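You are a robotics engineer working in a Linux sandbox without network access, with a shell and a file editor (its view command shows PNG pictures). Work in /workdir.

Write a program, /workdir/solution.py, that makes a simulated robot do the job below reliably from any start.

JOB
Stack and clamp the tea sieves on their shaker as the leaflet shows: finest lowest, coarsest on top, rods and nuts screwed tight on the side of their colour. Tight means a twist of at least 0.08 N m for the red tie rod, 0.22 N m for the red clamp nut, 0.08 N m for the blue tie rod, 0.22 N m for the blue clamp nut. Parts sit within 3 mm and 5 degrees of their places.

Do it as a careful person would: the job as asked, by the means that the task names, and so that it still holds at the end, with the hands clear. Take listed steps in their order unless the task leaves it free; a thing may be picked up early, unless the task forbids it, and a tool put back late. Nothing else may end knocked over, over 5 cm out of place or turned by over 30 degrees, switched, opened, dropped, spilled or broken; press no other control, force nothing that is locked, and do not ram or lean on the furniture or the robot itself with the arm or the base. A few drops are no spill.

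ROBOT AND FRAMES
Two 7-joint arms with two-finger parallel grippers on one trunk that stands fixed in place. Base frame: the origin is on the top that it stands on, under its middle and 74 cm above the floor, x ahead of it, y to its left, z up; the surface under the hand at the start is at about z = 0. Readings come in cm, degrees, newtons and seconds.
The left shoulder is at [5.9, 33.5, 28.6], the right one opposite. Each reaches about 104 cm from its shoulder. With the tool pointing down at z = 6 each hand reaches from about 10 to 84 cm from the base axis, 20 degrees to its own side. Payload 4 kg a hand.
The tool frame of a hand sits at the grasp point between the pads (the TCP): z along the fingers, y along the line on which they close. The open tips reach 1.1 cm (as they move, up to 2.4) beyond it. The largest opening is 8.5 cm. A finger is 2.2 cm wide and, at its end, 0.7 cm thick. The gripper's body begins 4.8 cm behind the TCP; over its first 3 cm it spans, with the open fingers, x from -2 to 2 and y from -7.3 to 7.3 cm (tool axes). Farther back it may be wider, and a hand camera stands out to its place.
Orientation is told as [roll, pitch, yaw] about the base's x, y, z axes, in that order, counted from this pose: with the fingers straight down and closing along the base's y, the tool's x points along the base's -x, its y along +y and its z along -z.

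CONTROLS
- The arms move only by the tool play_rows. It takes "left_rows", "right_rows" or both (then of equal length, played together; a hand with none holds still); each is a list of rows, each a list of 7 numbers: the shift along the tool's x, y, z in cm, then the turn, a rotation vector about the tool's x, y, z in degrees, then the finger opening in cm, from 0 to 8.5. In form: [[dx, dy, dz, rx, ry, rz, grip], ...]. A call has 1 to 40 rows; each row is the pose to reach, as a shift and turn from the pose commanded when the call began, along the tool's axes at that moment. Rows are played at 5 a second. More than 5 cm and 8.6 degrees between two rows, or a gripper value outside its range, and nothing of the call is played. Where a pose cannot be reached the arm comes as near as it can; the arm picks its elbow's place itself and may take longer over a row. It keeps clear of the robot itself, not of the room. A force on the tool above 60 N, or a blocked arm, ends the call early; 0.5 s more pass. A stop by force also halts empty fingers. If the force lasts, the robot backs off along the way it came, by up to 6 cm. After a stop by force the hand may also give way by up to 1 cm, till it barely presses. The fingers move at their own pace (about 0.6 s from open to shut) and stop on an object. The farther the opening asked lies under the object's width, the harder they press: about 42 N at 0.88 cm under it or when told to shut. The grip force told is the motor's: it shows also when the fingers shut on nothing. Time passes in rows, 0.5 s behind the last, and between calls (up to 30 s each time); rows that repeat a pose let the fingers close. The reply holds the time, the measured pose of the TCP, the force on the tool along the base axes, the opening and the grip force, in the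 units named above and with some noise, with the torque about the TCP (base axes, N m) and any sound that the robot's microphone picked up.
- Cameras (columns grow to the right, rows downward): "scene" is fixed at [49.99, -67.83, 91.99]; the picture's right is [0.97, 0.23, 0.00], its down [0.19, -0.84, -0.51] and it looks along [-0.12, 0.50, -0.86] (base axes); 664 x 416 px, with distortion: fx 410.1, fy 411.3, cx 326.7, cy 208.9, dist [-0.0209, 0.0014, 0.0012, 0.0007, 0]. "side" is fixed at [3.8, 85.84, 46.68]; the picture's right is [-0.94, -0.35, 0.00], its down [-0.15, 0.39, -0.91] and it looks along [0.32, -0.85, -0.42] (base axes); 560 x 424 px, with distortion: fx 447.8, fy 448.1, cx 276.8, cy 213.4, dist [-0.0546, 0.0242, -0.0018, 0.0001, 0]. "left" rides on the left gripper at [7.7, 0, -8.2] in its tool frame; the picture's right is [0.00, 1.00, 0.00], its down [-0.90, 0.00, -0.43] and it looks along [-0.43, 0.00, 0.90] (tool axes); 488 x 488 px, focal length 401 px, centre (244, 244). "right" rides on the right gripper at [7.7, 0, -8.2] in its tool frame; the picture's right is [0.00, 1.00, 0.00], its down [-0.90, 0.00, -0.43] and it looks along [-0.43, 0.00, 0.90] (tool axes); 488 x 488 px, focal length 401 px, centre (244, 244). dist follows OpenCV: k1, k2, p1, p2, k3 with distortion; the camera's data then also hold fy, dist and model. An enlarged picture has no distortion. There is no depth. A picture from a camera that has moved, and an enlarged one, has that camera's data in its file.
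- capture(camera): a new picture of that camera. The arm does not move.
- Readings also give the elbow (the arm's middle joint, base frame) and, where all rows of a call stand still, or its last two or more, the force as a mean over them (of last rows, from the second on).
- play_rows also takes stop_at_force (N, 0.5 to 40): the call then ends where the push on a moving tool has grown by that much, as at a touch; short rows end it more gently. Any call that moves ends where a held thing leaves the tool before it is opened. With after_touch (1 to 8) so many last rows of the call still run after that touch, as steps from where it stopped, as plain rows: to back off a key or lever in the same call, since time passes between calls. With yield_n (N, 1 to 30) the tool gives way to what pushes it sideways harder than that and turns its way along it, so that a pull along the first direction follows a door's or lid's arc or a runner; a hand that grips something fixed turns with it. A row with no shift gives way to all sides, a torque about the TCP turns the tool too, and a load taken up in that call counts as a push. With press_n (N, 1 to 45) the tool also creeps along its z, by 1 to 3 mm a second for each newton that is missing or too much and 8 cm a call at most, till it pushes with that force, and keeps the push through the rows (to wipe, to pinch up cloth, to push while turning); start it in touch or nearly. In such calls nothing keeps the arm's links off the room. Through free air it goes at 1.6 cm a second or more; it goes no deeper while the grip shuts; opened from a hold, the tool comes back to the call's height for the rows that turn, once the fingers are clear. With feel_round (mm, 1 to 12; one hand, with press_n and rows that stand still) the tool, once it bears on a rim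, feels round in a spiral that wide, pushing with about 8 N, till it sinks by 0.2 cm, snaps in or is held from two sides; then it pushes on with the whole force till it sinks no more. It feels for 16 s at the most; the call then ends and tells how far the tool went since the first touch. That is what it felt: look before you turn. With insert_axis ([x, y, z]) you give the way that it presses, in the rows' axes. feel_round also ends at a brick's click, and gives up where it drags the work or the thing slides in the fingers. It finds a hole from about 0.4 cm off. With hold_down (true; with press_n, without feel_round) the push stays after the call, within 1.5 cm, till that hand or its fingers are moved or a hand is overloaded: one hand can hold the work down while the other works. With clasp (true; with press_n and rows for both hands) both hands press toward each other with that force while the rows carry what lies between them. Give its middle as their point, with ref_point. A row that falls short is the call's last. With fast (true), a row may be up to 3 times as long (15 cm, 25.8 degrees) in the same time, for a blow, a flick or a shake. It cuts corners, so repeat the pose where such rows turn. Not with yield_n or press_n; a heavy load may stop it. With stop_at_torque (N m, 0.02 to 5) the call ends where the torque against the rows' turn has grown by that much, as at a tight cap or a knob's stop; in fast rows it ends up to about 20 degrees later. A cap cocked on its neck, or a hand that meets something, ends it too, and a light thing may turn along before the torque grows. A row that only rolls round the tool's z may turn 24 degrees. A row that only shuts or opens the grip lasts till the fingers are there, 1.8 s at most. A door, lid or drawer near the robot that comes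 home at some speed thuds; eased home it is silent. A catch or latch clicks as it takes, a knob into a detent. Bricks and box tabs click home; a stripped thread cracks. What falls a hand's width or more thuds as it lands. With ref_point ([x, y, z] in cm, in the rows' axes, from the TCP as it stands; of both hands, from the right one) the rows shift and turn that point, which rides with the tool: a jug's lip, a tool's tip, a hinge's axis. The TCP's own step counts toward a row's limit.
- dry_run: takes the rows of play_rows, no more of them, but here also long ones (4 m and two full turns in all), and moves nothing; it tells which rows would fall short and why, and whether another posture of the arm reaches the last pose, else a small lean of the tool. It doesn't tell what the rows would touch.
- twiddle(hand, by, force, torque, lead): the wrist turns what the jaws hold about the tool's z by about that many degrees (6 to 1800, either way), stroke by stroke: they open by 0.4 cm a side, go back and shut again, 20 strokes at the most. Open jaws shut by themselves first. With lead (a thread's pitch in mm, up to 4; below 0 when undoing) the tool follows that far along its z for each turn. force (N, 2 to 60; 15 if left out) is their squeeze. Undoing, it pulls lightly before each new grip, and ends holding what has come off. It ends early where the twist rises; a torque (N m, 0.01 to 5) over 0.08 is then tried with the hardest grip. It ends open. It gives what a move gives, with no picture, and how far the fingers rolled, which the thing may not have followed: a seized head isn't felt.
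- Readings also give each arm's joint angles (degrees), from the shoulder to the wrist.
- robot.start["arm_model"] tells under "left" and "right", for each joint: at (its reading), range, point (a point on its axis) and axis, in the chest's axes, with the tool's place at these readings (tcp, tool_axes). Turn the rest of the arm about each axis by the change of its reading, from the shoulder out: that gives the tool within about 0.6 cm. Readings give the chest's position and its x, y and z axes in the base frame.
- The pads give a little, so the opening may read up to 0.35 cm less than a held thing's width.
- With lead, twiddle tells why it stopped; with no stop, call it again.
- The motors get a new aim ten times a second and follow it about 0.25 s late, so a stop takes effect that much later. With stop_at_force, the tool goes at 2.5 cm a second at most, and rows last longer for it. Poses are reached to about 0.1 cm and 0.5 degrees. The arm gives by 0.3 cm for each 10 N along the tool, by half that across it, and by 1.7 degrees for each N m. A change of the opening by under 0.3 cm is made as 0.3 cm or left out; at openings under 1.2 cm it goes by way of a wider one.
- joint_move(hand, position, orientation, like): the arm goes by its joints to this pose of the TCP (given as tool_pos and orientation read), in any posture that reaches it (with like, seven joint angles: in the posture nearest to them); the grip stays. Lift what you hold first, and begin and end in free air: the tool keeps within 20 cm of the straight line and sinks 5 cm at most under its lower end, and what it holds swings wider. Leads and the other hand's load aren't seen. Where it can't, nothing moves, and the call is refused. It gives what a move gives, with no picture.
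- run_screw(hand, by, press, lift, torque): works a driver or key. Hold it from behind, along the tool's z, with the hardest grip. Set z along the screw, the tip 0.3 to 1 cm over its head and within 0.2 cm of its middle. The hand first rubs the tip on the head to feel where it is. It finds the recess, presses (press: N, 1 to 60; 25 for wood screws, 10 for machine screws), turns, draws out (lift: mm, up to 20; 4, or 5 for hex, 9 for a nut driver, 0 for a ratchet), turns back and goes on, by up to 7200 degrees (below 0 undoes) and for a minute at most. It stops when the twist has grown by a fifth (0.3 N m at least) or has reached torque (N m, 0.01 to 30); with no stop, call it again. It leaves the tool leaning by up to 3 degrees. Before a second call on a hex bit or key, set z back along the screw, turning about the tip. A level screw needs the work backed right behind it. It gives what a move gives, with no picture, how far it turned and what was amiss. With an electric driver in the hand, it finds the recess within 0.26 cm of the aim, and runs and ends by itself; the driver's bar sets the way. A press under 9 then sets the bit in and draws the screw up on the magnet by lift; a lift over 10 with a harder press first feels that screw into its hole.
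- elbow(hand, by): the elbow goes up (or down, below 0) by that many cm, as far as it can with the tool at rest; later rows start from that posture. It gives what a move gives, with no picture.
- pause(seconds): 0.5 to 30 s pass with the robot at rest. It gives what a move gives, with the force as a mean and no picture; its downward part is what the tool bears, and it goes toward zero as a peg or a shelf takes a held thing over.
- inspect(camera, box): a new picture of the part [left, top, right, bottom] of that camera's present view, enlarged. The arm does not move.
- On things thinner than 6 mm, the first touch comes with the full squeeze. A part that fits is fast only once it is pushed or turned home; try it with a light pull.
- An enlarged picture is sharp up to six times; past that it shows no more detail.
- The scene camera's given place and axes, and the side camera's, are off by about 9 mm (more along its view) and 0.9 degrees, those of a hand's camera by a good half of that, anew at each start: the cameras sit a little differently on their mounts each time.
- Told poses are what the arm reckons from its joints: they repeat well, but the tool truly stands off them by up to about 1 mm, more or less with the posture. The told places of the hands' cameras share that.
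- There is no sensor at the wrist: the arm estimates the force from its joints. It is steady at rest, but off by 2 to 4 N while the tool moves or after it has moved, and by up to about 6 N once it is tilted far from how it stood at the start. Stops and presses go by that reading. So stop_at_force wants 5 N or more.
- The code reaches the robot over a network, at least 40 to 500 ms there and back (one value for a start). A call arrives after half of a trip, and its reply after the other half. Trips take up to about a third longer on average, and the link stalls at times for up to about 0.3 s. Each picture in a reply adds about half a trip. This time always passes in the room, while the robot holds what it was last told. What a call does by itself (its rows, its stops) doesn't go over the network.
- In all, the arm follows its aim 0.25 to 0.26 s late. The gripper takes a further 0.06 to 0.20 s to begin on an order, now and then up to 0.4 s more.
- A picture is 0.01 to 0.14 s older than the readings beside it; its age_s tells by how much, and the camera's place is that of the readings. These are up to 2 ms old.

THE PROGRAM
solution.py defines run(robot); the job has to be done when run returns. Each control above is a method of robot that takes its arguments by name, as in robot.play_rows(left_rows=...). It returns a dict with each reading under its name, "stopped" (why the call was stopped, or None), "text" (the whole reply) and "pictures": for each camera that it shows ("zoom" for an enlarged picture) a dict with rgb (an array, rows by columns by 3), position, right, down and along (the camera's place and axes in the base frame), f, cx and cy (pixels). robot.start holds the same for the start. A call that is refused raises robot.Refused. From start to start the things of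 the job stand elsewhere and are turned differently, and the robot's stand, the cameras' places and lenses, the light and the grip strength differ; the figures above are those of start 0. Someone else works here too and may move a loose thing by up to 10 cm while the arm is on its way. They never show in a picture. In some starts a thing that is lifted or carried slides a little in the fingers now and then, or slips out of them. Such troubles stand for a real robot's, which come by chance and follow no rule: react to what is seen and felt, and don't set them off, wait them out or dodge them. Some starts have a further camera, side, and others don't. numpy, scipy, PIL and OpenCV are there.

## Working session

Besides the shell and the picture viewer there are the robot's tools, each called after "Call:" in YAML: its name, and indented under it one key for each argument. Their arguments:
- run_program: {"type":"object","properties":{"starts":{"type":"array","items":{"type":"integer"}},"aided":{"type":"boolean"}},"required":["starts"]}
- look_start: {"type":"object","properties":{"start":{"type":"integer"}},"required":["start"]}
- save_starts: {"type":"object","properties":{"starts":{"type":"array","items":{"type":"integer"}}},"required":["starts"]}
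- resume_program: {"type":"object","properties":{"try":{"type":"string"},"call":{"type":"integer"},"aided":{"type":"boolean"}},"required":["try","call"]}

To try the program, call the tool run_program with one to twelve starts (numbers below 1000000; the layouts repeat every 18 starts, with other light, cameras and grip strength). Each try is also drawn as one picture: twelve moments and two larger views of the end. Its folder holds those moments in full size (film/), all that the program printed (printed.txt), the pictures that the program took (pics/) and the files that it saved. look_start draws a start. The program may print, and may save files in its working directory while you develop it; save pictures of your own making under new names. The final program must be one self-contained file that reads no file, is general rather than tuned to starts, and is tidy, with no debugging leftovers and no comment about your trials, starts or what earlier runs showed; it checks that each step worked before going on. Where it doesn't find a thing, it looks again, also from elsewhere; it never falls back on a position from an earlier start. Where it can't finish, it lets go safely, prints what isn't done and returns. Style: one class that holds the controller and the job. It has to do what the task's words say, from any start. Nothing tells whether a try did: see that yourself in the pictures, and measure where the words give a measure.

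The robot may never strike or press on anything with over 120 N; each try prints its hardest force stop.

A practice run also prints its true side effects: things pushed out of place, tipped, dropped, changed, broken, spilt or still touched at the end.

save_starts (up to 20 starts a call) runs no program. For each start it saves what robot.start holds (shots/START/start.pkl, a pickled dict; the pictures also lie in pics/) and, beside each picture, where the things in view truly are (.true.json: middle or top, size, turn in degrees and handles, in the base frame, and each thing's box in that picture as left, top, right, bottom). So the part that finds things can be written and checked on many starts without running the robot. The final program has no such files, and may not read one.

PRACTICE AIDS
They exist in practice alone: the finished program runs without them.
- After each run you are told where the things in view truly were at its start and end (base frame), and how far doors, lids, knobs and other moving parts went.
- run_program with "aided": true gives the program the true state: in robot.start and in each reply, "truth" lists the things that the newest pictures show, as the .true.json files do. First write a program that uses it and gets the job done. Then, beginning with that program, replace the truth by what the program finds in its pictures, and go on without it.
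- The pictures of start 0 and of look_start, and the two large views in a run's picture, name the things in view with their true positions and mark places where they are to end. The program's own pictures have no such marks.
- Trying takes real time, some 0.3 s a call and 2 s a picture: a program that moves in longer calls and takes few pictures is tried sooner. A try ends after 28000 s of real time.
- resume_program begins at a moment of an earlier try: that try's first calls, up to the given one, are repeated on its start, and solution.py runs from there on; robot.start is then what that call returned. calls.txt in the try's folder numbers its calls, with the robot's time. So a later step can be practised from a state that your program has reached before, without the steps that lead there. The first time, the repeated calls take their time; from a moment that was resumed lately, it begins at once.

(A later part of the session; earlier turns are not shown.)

View /workdir/runs/028_start128/film.png

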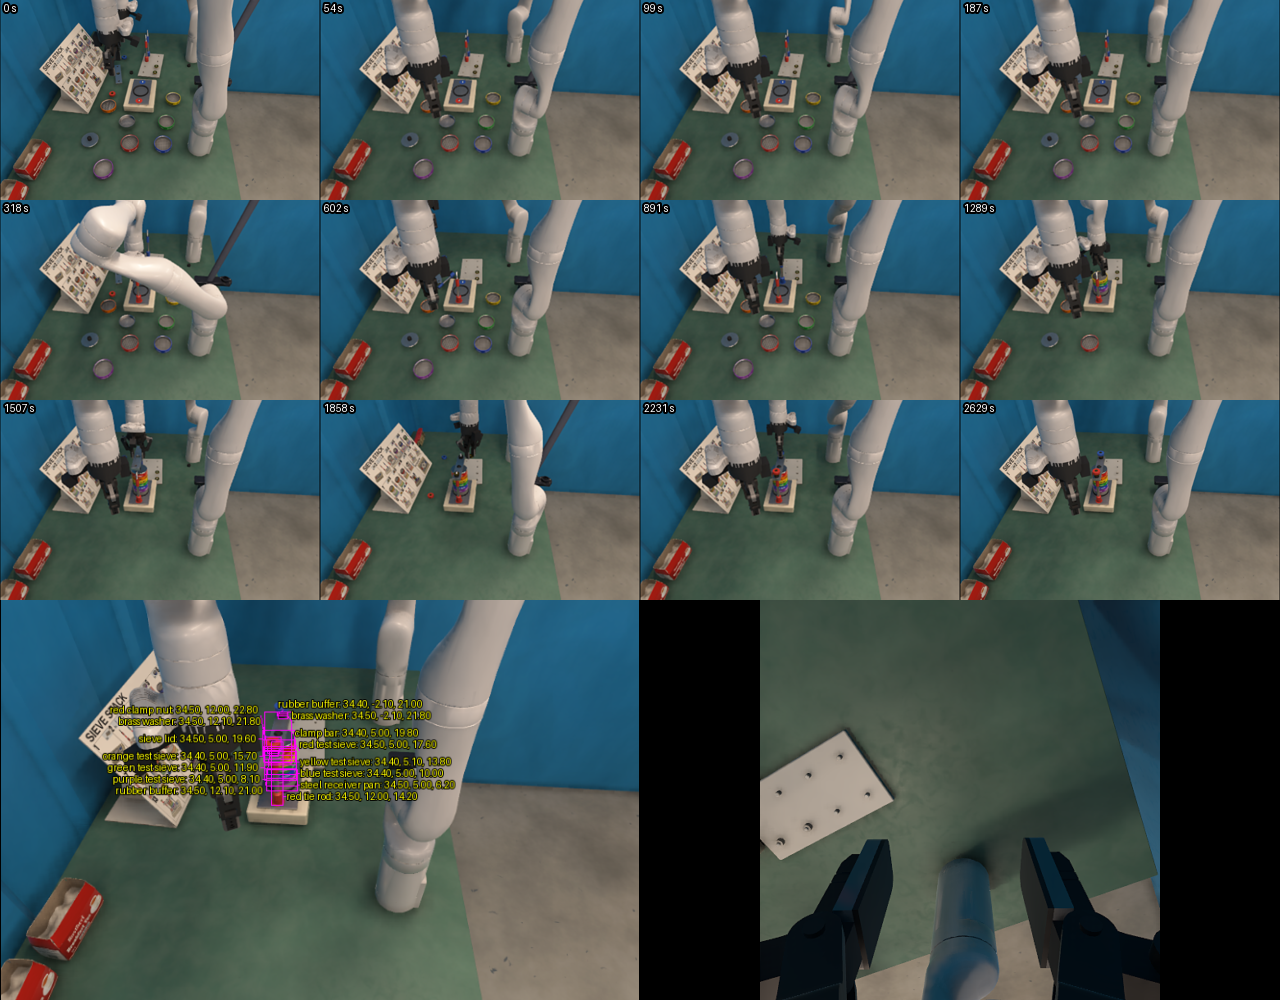

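```bash
cd /workdir && ls && ls src && cat dev/build.sh && cat src/80_job*
```

```text
dev
pics
runs
shots
solution.py
src
src_v1
src_v2
src_v3
src_v4
src_v5
start0
00_head.py
10_init.py
20_geom.py
30_move.py
40_plan.py
50_fit.py
60_find.py
70_look.py
75_search.py
80_job.py
#!/bin/bash
cd /workdir
cat src/*.py > solution.py
if [ "$1" != final ]; then
echo "TRACED='solve_mount plan_grasp measure grasp measure_tip seated screw set_aside search put_on twist_borne plan_set_down note strange_spots examine'.split()" >> solution.py
cat dev/tail.py $1 >> solution.py; fi
python3 -c "exec(open('solution.py').read())"

    # ------------------------------------------------------------------ handling parts

    def approach(self, part):
        """Brings a hand near a part, wherever that lies by now, and plans how to take it.

        A plan that is left over has come to nothing, so the next one is to differ from it.
        """
        for attempt in range(10):
            if part.plan:
                part.failed_grasps.append(part.plan)
            if not part.seen:
                self.search(part)
            seen, part.last_place = part.seen, self.middle(part.kind, part.seen)
            plan = part.plan = self.plan_grasp(part)
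            hand, (pos, rot) = plan.hand, self.grasp_pose(part, plan.heading, plan.pitch)
            self.grip[hand] = WIDE_OPEN
            self.travel(hand, self.clear_above(self.stations(part, pos, rot)[3], rot), rot)
            if not part.astray and attempt < 5:
                self.take_stock([self.look(hand)])
            if part.seen and self.apart(part.seen.pos, seen.pos) > 3:
                continue
            if part.seen and self.locate(hand, part, 0.8):
                part.plan = self.plan_grasp(part)
                return
            part.decoys.append(seen.pos)
            self.forget((part.seen or seen).pos)
            part.seen = None
        raise LookupError(f"the {part.name} cannot be made out")

    def neighbour_in_the_way(self, part):
        """The loose part, if any, that leans on this one or leaves the fingers no room."""
        bulk = self.bulk(part.kind, part.seen)
        others = [(self.beside(other.seen.pos, bulk).min() - KINDS[other.kind].radius, other)
                  for other in self.loose() if other.seen and other is not part]
        for distance, other in sorted(others, key=lambda pair: pair[0]):
            on_top = distance < -0.15 and other.size.radius < part.size.radius and not part.astray
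            if on_top or (part.plan.gap < -0.15 and -0.15 < distance < 2.5):
                return other
        return None

    def pick_up(self, part, make_room=True):
        """Takes a part and lifts it clear; first moves aside what would be in the way."""
        for _ in range(6):
            self.approach(part)
            neighbour = self.neighbour_in_the_way(part) if make_room else None
            if neighbour:
                part.plan = None
                self.pick_up(neighbour, make_room=False)
                self.set_aside()
                continue
            plan = part.plan
            if plan.gap < -1:
                raise RuntimeError(f"there is no room for the fingers round the {part.name}")
            pos, rot = self.grasp_pose(part, plan.heading, plan.pitch)
            stations = self.stations(part, pos, rot)
            self.grip[plan.hand] = part.size.opening
            self.travel(plan.hand, stations[3], rot)
            self.go(plan.hand, [(stations[2], rot)], 2.0, stop_at_force=12)
            if self.locate(plan.hand, part, 0.5) and self.grasp(part, plan):
                return
        raise RuntimeError(f"the fingers find no hold on the {part.name}")

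    def grasp(self, part, plan):
        """Comes down round a part that has just been measured, grips and lifts; tells if it holds."""
        hand, size, seen = plan.hand, part.size, part.seen
        pos, rot = max((self.grasp_pose(part, heading, plan.pitch) for heading in self.grasp_headings(part)),
                       key=lambda pose: np.trace(pose[1].T @ plan.rot))
        if np.trace(rot.T @ plan.rot) < 2.9:
            return False
        _, off, clear, far = self.stations(part, pos, rot)
        self.go(hand, [(clear, rot)])
        stopped = self.follow(hand, [(off, rot), (pos, rot)], 0.4, stop_at_force=8)
        if stopped and self.pose(hand)[0][2] > pos[2] + 0.25:
            self.follow(hand, [(pos, rot)], 0.2, stop_at_force=8)
        if np.linalg.norm(self.pose(hand)[0] - pos) < 0.35:
            if self.lies_flat(part):
                self.shift(hand, -0.8 * UP, 0.1, stop_at_force=6)
                self.shift(hand, 0.1 * UP)
            self.set_grip(hand, size.squeeze)
            if self.holds(hand, size):
                here, axes = self.pose(hand)
                part.held = Bag(pos=(seen.pos - here) @ axes * (1, 0, 1), rot=axes.T @ seen.rot, share=0.0)
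                part.seen, part.plan, part.failed_grasps, part.searches = None, None, [], 0
                part.hand, self.load = hand, part
                self.forget(seen.pos)
                self.lift(4.5)
                return True
            self.set_grip(hand, size.opening)
        self.go(hand, [(clear, rot), (far, rot)], 1.5)
        return False

    def release(self):
        """Lets go of the load and draws the hand back until it is clear of it."""
        part, pose = self.load, self.load_pose()
        self.load = None
        self.set_grip(part.hand, part.size.opening)
        self.withdraw(part.hand, part)
        return pose

    def withdraw(self, hand, part):
        pos, rot = self.pose(hand)
        self.go(hand, [(place, rot) for place in self.stations(part, pos, rot)[1:3]], 1.5)

    def lift(self, rise):
        """Lifts the load gently at first; if it is held back, as by a thread, it is let go again."""
        part, (pos, rot) = self.load, self.pose(self.load.hand)
        if all(self.follow(part.hand, [(pos + 1.5 * UP, rot)], 0.25, stop_at_force=10) for _ in range(2)):
            self.follow(part.hand, [(pos, rot)], 0.4, stop_at_force=10)
            part.astray, part.last_place = True, pos
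            self.release()
            raise RuntimeError(f"the {part.name} is held fast")
        self.follow(part.hand, [(pos + rise * UP, rot)], 1.0)

    def lower(self, height, force):
        """Lowers the load until it bears or is 1 cm under a height; gives how far over that height it is."""
        self.shift(self.load.hand, (height - 1 - self.load_pose().pos[2]) * UP, 0.2, stop_at_force=force)
        return self.load_pose().pos[2] - height

    def set_aside(self):
        """Puts the load on a free place of the table, from where it can be taken more squarely."""
        part = self.load
        self.measure_load()
        target, heading, tilt = self.plan_set_down()
        pos, rot = self.resting_pose(target, heading, tilt)
        self.travel(part.hand, pos + 4 * UP, rot)
        self.measure_load()
        pos, rot = self.resting_pose(target, heading, tilt)
        self.go(part.hand, [(pos + 1.2 * UP, rot)], 1.0)
        self.shift(part.hand, -1.8 * UP, 0.2, stop_at_force=6)
        pose = self.release()
        part.astray, part.last_place = tilt > 0, target.pos
        if not part.astray:
            self.note(part, Bag(pos=pose.pos * (1, 1, 0), rot=target.rot))

    def line_up(self, target, heading, within):
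        """Corrects the hand until the load, as it really sits in the fingers, is at a target pose."""
        hand = self.load.hand
        for _ in range(4):
            pose, (pos, rot) = self.load_pose(), self.carrying_pose(target, heading)
            here, axes = self.pose(hand)
            askew = self.turn_vector(rot @ axes.T) * (1, 1, 3 if self.load.kind == "bar" else 0.5)
            if np.linalg.norm(askew) > 1.0:
                self.go(hand, [(pos, rot)], 1.5)
            elif self.apart(pose.pos, target.pos) > within or abs(pos[2] - here[2]) > 0.3:
                self.go(hand, [(here + target.pos - pose.pos, axes)], 1.5)
            else:
                return
            self.call("pause", seconds=0.5)

    def seat_heading(self, seat):
        """The heading at which the load can go down on its seat as it is held now, or None."""
        part = self.load
        if part.size is RIM_GRIP or (part.kind != "rod" and self.tilt(-part.held.rot) > 28):
            return None
        turns = {"sieve": BETWEEN_RODS, "lid": BETWEEN_RODS, "bar": (0, 180)}
        headings = self.plate[part.hand][1] + np.array(turns.get(part.kind, range(0, 360, 15)))
        rise = (part.entry if part.kind == "rod" else TIP_Z) + 2.5 - part.rest
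        poses = [self.carrying_pose(seat, heading) for heading in headings]
        return self.plan_release(headings, poses, rise)[0]

    def put_on(self):
        """Brings the load onto its seat and lets go; tells False if it has to be taken anew first."""
        part, hand = self.load, self.load.hand
        seat = self.seat(hand, part)
        heading = self.seat_heading(seat)
        if heading is None:
            return False

        def over(height):
            return Bag(pos=np.r_[seat.pos[:2], height], rot=seat.rot)

        high = over((part.entry if part.kind == "rod" else TIP_Z) + 2.0)
        if part.entry == TIP_Z and part.side:
            tip = self.measure_tip(hand, part.side, *self.carrying_pose(high, heading))
            seat.pos[:2] = high.pos[:2] = tip[:2]
        self.travel(hand, *self.carrying_pose(high, heading))
        for attempt in range(4):
            for height, within in ((part.entry + 1.5, 0.2), (part.entry + 0.6, 0.05)):
                if not self.measure_load() or self.seat_heading(seat) is None:
                    return False
                self.line_up(over(self.load_pose().pos[2]), heading, 0.2)
                self.line_up(over(height), heading, within)
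            left = self.lower(part.rest, 6)
            if left > 0.2:
                left = self.lower(part.rest, 8)
            if left > 0.2 and attempt:
                axis = (-UP @ self.pose(hand)[1]).tolist()
                self.play(hand, [self.pose(hand)] * 10, press_n=10, feel_round=3, insert_axis=axis)
                left = self.lower(part.rest, 6)
            if abs(left) > 0.2 and self.measure_load():
                left = self.load_pose().pos[2] - part.rest
            if -0.8 < left < 0.25 or (left < 0 and attempt > 1):
                self.release()
                return True
            self.lift(max(part.entry - self.load_pose().pos[2], 0) + 1.5)
        return False

    def seated(self, hand, part):
        """Whether a picture, from where the hand is or from higher up, shows a part on its seat."""
        seat = self.seat(hand, part)
        for rise in (0, 4, 4):
            if rise:
                self.shift(hand, rise * UP)
            found = self.measure(self.look_at(hand, part.kind, seat, 1.2), part.kind, seat, seat.pos[2], 0.6)
            if (found.share > 0.4 and self.apart(found.pos, seat.pos) < 0.3
                    and abs(found.pos[2] - seat.pos[2]) < 0.35 and self.tilt(found.rot) < 5):
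                return True
        return False

    def screw(self, part, turn):
        """Turns a rod or nut on by up to so many degrees; it is tight once it bears the twist twice.

        Where the fingers slip on it, less twist is asked, but always well over what is needed.
        """
        hand = min(HANDS, key=lambda hand: abs(self.apart(part.seen.pos, self.shoulder[hand]) - 36))
        size, thread = KINDS[part.kind], THREADS[part.kind]
        pos, rot = self.seat(hand, part).pos + size.tcp * UP, self.frame(self.azimuth(hand, part.seen.pos))
        self.grip[hand] = size.opening
        self.travel(hand, self.stations(part, pos, rot)[2], rot)
        self.go(hand, [(pos, rot)], 0.5, stop_at_force=12)
        end, part.tight, bore = part.turned + turn, False, False
        for _ in range(10):
            reply = self.call("twiddle", hand=hand, by=float(np.clip(end - part.turned, 90, 1800)),
                              force=15, torque=part.twist, lead=PITCH)
            part.turned += reply["fingers rolled"]
            self.go(hand, self.unwinding(hand, self.seat(hand, part).pos + size.tcp * UP))
            bears = "torque asked" in (reply["stopped"] or "")
            part.tight, bore = bears and bore and reply["fingers rolled"] < 30, bears
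            if part.tight:
                break
            if (reply["stopped"] and not bears) or part.turned > thread.turn + 600:
                part.twist = max(0.88 * part.twist, 1.25 * thread.needed)
            elif not bears and part.turned > end - 10:
                break
        self.withdraw(hand, part)
        part.tight = part.tight and self.seated(hand, part)

    def unwinding(self, hand, pos):
        """Poses that set a hand upright at a place and roll its wrist back to the middle."""
        heading, _ = self.heading_and_lean(self.pose(hand)[1])
        return [(pos, self.frame(heading - share * self.roll(hand))) for share in (0, 0.5, 1)]

    # ------------------------------------------------------------------ the job

    def prepare(self):
        """Looks the table over and calibrates both hand cameras on the shaker, if that is found."""
        for hand in HANDS:
            radius, azimuth, _, *rest = self.polar(hand, *self.pose(hand))
            self.go(hand, [self.from_polar(hand, min(radius, 38), azimuth, 40, *rest)])
        views = [self.look(hand) for hand in self.lookouts()]
        middle, angle = self.find_shaker(views)
        if middle is None:
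            return False
        for hand in sorted(HANDS, key=self.parked.get):
            self.calibrate(hand, middle, angle)
            middle, angle = self.plate[hand]
        self.shaker = Block(*middle[:2], angle, *SHAKER_SIZE, 0, PLATE_Z)
        self.learn_table([self.mounted(view, self.mount[view.hand]) for view in views])
        return True

    def accept(self, hand, part):
        """Counts a part as placed if it is seen on its seat; tells whether it is."""
        if self.seated(hand, part):
            part.placed, part.seen = True, self.seat(hand, part)
            self.forget(part.seen.pos, part.size.radius + 1.5)
        return part.placed

    def already_there(self, part):
        """Finds a part that has gone astray; tells whether it has ended up on its seat."""
        self.approach(part)
        hand, part.plan = part.plan.hand, None
        return (self.apart(part.seen.pos, self.seat(hand, part).pos) < 0.8 and self.tilt(part.seen.rot) < 10
                and self.accept(hand, part))

    def install(self, part):
        """One go at fetching a part and putting it on its seat; tells whether it sits there."""
        if self.load:
            self.set_aside()
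        elif part.astray and self.already_there(part):
            return True
        self.pick_up(part)
        if not self.put_on():
            return False
        part.astray, part.last_place = True, self.seat(part.hand, part).pos
        return self.accept(part.hand, part)

    def run_down(self, part):
        """Screws a rod in tight, or a nut down until it nearly bears; tells whether that is done."""
        thread = THREADS[part.kind]
        if part.kind == "rod":
            self.screw(part, max(thread.turn - part.turned, 0) + 600)
            return part.tight
        self.screw(part, thread.turn - 100 - part.turned)
        return part.tight or part.turned > thread.turn - 200

    def clamp(self):
        """Tightens the nuts by turns, a little at a time, until neither gives any more."""
        nuts = [part for part in self.parts if part.kind == "nut"]
        for _ in range(6):
            before = [nut.turned for nut in nuts]
            for nut in nuts:
                self.screw(nut, 140)
            if all(nut.tight and nut.turned < turned + 40 for nut, turned in zip(nuts, before)):
                break
        return all(nut.tight for nut in nuts)

    def persist(self, aim, tries, step, *arguments):
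        """Repeats a step until it has worked, starting it over after any setback."""
        for _ in range(tries):
            try:
                if step(*arguments):
                    return
            except (RuntimeError, ValueError, IndexError, self.robot.Refused) as setback:
                print("Setback:", setback)
        raise LookupError(f"could not {aim}")

    def assemble(self):
        self.persist("find the shaker", 4, self.prepare)
        for part in self.parts:
            self.persist(f"put on the {part.name}", 12, self.install, part)
            if part.kind in THREADS:
                self.persist(f"screw down the {part.name}", 4, self.run_down, part)
        self.persist("tighten the nuts", 3, self.clamp)

    def finish(self):
        """Puts down whatever is still held and takes both hands clear of the work."""
        if self.load:
            self.set_aside()
        for hand in sorted(HANDS, key=self.parked.get):
            self.park(hand)
        return True

    def run(self):
        for stage in (self.assemble, lambda: self.persist("clear the hands", 3, self.finish)):
            try:
                stage()
            except LookupError as trouble:
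                print("Stopped:", trouble)
        undone = [part.name + (" (not tight)" if part.placed else "")
                  for part in self.parts if not (part.placed and part.tight)]
        print("Not done: " + ", ".join(undone) if undone else "The sieves are stacked and clamped.")


def run(robot):
    SieveStacker(robot).run()
```

```bash
cd /workdir && cat src/00_head.py src/10_init.py src/20_geom.py
```

```text
"""Stack the tea sieves on their shaker and clamp them, in the order of the leaflet.

Lengths are in cm and angles in degrees. A part's pose is the middle of its underside (pos)
and its axes (rot). The heading of a hand is the direction in which its camera stands out.
"""
from collections import namedtuple
from contextlib import suppress
from types import SimpleNamespace as Bag

import cv2
import numpy as np
from scipy import ndimage
from scipy.optimize import least_squares, linear_sum_assignment
from scipy.spatial.transform import Rotation

UP = np.array([0.0, 0.0, 1.0])
LEVEL = np.eye(3)
HANDS = ("left", "right")
OTHER = {"left": "right", "right": "left"}
OUTWARD = {"left": 1, "right": -1}

# An upright obstacle: a rectangle of these half sides, widened by a radius, up to a height.
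Block = namedtuple("Block", "x y angle long wide radius top")
TABLE = Block(30, 0, 0, 150, 150, 0, 0)
TRUNK = [Block(-3, 0, 0, 3, 0, 3.5, 99), Block(0, 0, 0, 0, 0, 5.3, 11), Block(2, 0, 0, 5, 2, 1, 14)]

# The arm: upper arm, forearm, and wrist to TCP.
UPPER_ARM, FOREARM, HAND_LENGTH = 42.1, 31.4, 30.9
WIDE_OPEN = 8.5
# Where an idle hand waits (radius, outward azimuth, height), and its joints there.
PARKING, PARKED_JOINTS = (31.4, 25, 40), [-25, 0, 0, 90, 0, 90, 0]
# The vantage points of a survey: radius, outward azimuth, outward roll and lean. Like the parking
# place they keep close beside the arms' bases, since a wall may stand next to the table.
LOOKOUTS = ((24, -65, 0, -20), (34, -22, 0, -20), (34, 25, 0, -20), (33, 25, -62, 0))
# How far a grasp may be pitched about the line on which the fingers close.
PITCHES = (0, -4, -8, -13, -19, -26, -34, 10, 20, 30)
# The hand without its fingers as balls (x, y, z, radius) in the tool frame.
HAND_BALLS = np.array(
    [(0, 0, z, 4.6) for z in (-12, -15, -18, -22, -27)] + [(0, 0, -8.3, 3.5), (-4.2, 0, -10, 2.0)]
    + [(8.2, 0, z, 1.7) for z in (-8.8, -10.5)]
    + [(x, y, -14.3, 1.3) for x in (5.2, 6.6) for y in (-3.6, -1.2, 1.2, 3.6)])
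# The hand camera's nominal place and its right, down and viewing directions, in the tool frame.
EYE = np.array([7.7, 0.0, -8.17])
EYE_AXES = np.array([[0.0, 1.0, 0.0], [-0.9024, 0.0, -0.4309], [-0.4309, 0.0, 0.9024]]).T

# The shaker: its plate, a stud's distance from the middle, a colour mark, a fitted rod's tip.
PLATE_Z, STUD_REACH, MARK_RADIUS, TIP_Z = 5.0, 7.0, 1.68, 23.3
# The half sides of the shaker and of its plate, and the height of the ledge round the plate.
SHAKER_SIZE, PLATE_SIZE, LEDGE_Z = (10.2, 7.4), (9.05, 4.9), 4.4
# The headings, counted from the line of the rods, at which a hand passes between them.
BETWEEN_RODS = (57, 123, 237, 303)
# Whatever else stands on the table is taken to be this tall.
CLUTTER_HEIGHT = 30.0
# The peg board: its pegs, and the height of the collars on which the washers wait.
PEGS = np.array([(along, across, 0) for along in (-9, -3, 3, 9) for across in (-3.5, 3.5)])
COLLAR = 0.8

# Half sections (radius, height) of round things.
SECTIONS = {
    "sieve": [(0, .72), (3.48, .72), (3.48, 2.38), (3.59, 2.5), (3.79, 2.5), (3.79, .6), (3.4, .6),
              (3.4, 0), (0, 0)],
    "lid": [(0, 2.7), (.7, 2.7), (.89, 2.45), (.89, 1.0), (3.69, 1.0), (3.79, .85), (3.79, .6),
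            (3.4, .6), (3.4, 0), (0, 0)],
    "buffer": [(.46, .1), (.46, 1.1), (.56, 1.2), (1.09, 1.2), (1.09, 0), (.56, 0)],
    "washer": [(.45, .06), (.45, .34), (.5, .4), (1.3, .4), (1.3, 0), (.5, 0)],
    "nut": [(.49, 0), (.43, .1), (.43, 1.6), (.72, 1.6), (1.57, 1.6), (1.67, 1.47), (1.67, .54),
            (1.56, .42), (.9, .42), (.9, 0)],
    "rod": [(0, 18.3), (.31, 18.3), (.39, 18.15), (.39, 14), (.79, 14), (.79, 10), (.6, 10),
            (.6, 3.4), (1.18, 3), (1.18, 0), (0, 0)],
    "tip": [(0, 0), (.31, 0), (.39, -.15), (0, -.4)],
    "mark": [(0, 0), (MARK_RADIUS, 0), (0, -.1)],
}
# Flat things: half length, half width, thickness, and holes (place, radius).
SLABS = {
    "bar": (8.7, 1.8, 1.2, ((-STUD_REACH, .5), (0.0, 1.06), (STUD_REACH, .5))),
    "board": (12.0, 6.5, 1.0, ()),
}

# Each kind of part: its size, the ring (radius, height) that gives it away, its width between the
# fingers, the openings to take and to hold it, and the heights of the grip and the TCP on it.
Kind = namedtuple("Kind", "radius height ring width opening squeeze waist tcp")
KINDS = {
    "rod": Kind(1.2, 18.3, (1.18, 2.0), 1.6, 4.0, 0.6, 13.0, 14.3),
    "sieve": Kind(3.8, 2.5, (3.72, 2.5), 7.55, 8.5, 6.8, 1.7, 2.35),
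    "lid": Kind(3.8, 2.7, (3.72, 1.0), 1.8, 4.0, 1.0, 2.0, 3.7),
    "bar": Kind(1.8, 1.2, (1.06, 1.2), 3.6, 5.4, 2.7, 0.7, 2.5),
    "buffer": Kind(1.1, 1.2, (1.09, 1.0), 2.15, 3.6, 1.6, 0.75, 2.68),
    "washer": Kind(1.3, 0.4, (1.29, 0.4), 2.55, 4.0, 2.0, 0.2, 2.1),
    "nut": Kind(1.7, 1.6, (1.62, 1.5), 3.35, 4.8, 2.7, 1.0, 2.58),
}
LONG = ("rod", "bar")
# These are the same either way up.
TWO_FACED = ("bar", "buffer", "washer")
# Once they have tipped over, the lid is taken by its rim, and a rod by its sleeve or its shaft.
RIM_GRIP = KINDS["lid"]._replace(width=7.55, opening=8.5, squeeze=6.8, waist=0.75, tcp=1.4)
TIPPED_GRIPS = {
    "lid": [RIM_GRIP],
    "rod": [KINDS["rod"]._replace(width=width, squeeze=width - 1, waist=waist, tcp=waist + 1.3)
            for width, waist in ((1.6, 13.0), (1.6, 11.0), (1.2, 8.0), (1.2, 5.5))],
}
# The shares of a part's outline and of its area that usually show as edges and in its colour.
LOOKS = {"rod": (.75, .35), "sieve": (.8, .08), "lid": (.75, .9), "bar": (.85, .9), "buffer": (.92, .85),
         "washer": (.7, .85), "nut": (.65, .7)}
# Beyond this tilt a part counts as tipped over.
TIPPED = 40
# The stepped parts as cylinders (radius, height).
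TIERS = {"rod": ((1.2, 3.3), (0.8, 14.0), (0.4, 18.3)), "lid": ((3.8, 1.0), (0.9, 2.7))}
# Hue of each colour, and how far it may stray.
HUES = {"red": (5, 9), "orange": (25, 10), "yellow": (54, 13), "green": (118, 28),
        "blue": (230, 16), "purple": (295, 22), "brass": (45, 25)}

# The leaflet's steps: name, kind, colour, side (1 red, -1 blue), the height of the underside where
# the part meets its guide, and where it comes to rest before any screwing.
LEAFLET = (
    [("red tie rod", "rod", "red", 1, 6.7, 5.8), ("blue tie rod", "rod", "blue", -1, 6.7, 5.8),
     ("receiver pan", "sieve", "steel", 0, 5.6, 5.0)]
    + [(f"{colour} sieve", "sieve", colour, 0, 7.5 + 1.9 * tier, 6.9 + 1.9 * tier)
       for tier, colour in enumerate(("purple", "blue", "green", "yellow", "orange", "red"))]
    + [("lid", "lid", "steel", 0, 18.9, 18.3), ("clamp bar", "bar", "steel", 0, TIP_Z, 19.3)]
    + [(f"{kind} of the {rod} rod", kind, colour or rod, side, TIP_Z, rest)
       for kind, colour, rest in (("buffer", "black", 20.5), ("washer", "brass", 21.7),
                                  ("nut", None, 22.8))
       for rod, side in (("red", 1), ("blue", -1))])
# The threads: pitch in mm; for each kind the twist needed and the twist applied, in N m, and the
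# turn until it bears.
PITCH = 1.25
THREADS = {"rod": Bag(needed=0.08, twist=0.15, turn=2100), "nut": Bag(needed=0.22, twist=0.33, turn=2000)}

# Pictures redrawn on a level plane have this many pixels to a cm.
PLAN_SCALE = 8
# The map of the table: its first corner, its size in cells, and a cell's side.
MAP_CORNER, MAP_SHAPE, CELL = np.array([-20.0, -105.0]), (220, 420), 0.5


class SieveStacker:
    """The controller of both arms, their sight and the job."""

    def __init__(self, robot):
        self.robot = robot
        self.state = robot.start
        chest = np.array(robot.start["chest position"], float)
        self.shoulder = {hand: chest + np.r_[robot.start["arm_model"][hand]["point"][0][:2], 0]
                         for hand in HANDS}
        self.grip = {hand: WIDE_OPEN for hand in HANDS}
        self.parked = {hand: False for hand in HANDS}
        self.bias = {hand: np.zeros(3) for hand in HANDS}
        self.mount = {hand: np.zeros(6) for hand in HANDS}
        self.sections = {}
        self.plate = {}
        self.shaker = self.board = None
        self.pegs = []
        self.bare = np.zeros(MAP_SHAPE, bool)
        self.rooms = np.full(MAP_SHAPE, 99.0)
        self.things = []
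        self.surveys = 0
        self.parts = [Bag(name=name, kind=kind, colour=colour, side=side, entry=entry, rest=rest,
                          seen=None, placed=False, turned=0.0, tight=kind not in THREADS,
                          twist=THREADS[kind].twist if kind in THREADS else None,
                          size=KINDS[kind], plan=None, hand=None, held=None, failed_grasps=[],
                          astray=False, last_place=None, searches=0, decoys=[])
                      for name, kind, colour, side, entry, rest in LEAFLET]
        self.load = None

    # ------------------------------------------------------------------ geometry

    @staticmethod
    def wrap(angle):
        return (angle + 180.0) % 360.0 - 180.0

    @staticmethod
    def toward(angle):
        """The level unit vector (or vectors) of a direction."""
        angle = np.radians(angle)
        return np.stack([np.cos(angle), np.sin(angle), np.zeros_like(angle)], axis=-1)

    @staticmethod
    def bearing(vector):
        return np.degrees(np.arctan2(vector[1], vector[0]))

    @staticmethod
    def turn(rotation_vector):
        return Rotation.from_rotvec(rotation_vector, degrees=True).as_matrix()

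    @staticmethod
    def turn_vector(rot):
        return Rotation.from_matrix(rot).as_rotvec(degrees=True)

    @staticmethod
    def lean_of(axis):
        """The rotation vector that takes the vertical onto this axis."""
        normal = np.array([-axis[1], axis[0], 0.0])
        sine = np.linalg.norm(normal)
        if sine < 1e-9:
            return np.array([0.0 if axis[2] > 0 else 180.0, 0.0, 0.0])
        return normal / sine * np.degrees(np.arctan2(sine, axis[2]))

    @staticmethod
    def tilt(rot):
        return np.degrees(np.arccos(np.clip(rot[2, 2], -1, 1)))

    def frame(self, heading, lean=(0.0, 0.0, 0.0)):
        """The tool's axes with the fingers down, at a heading, leaned by a rotation vector."""
        upright = np.array([self.toward(heading), self.toward(heading - 90.0), -UP]).T
        return self.turn(lean) @ upright

    def heading_and_lean(self, rot):
        lean = self.lean_of(-rot[:, 2])
        return self.bearing(self.turn(-lean) @ rot[:, 0]), lean

    @staticmethod
    def apart(a, b):
        """The level distance between places."""
        return np.linalg.norm(np.asarray(a)[..., :2] - np.asarray(b)[..., :2], axis=-1)

    @staticmethod
    def ramp(value, zero, one):
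        return np.clip((value - zero) / (one - zero), 0.0, 1.0)

    @staticmethod
    def beside(points, blocks):
        """The level distance of each point from each block, below zero inside it."""
        x, y, angle, long, wide, radius, _ = np.array(blocks, float).T
        dx, dy = points[..., :1] - x, points[..., 1:2] - y
        cos, sin = np.cos(np.radians(angle)), np.sin(np.radians(angle))
        along, across = abs(dx * cos + dy * sin) - long, abs(dy * cos - dx * sin) - wide
        return (np.hypot(np.maximum(along, 0), np.maximum(across, 0))
                + np.minimum(np.maximum(along, across), 0) - radius)

    def clearance(self, points, blocks):
        """The distance of each point from each block, below zero inside it."""
        side, above = self.beside(points, blocks), points[..., 2:] - [block.top for block in blocks]
        return (np.hypot(np.maximum(side, 0), np.maximum(above, 0))
                + np.minimum(np.maximum(side, above), 0))
```

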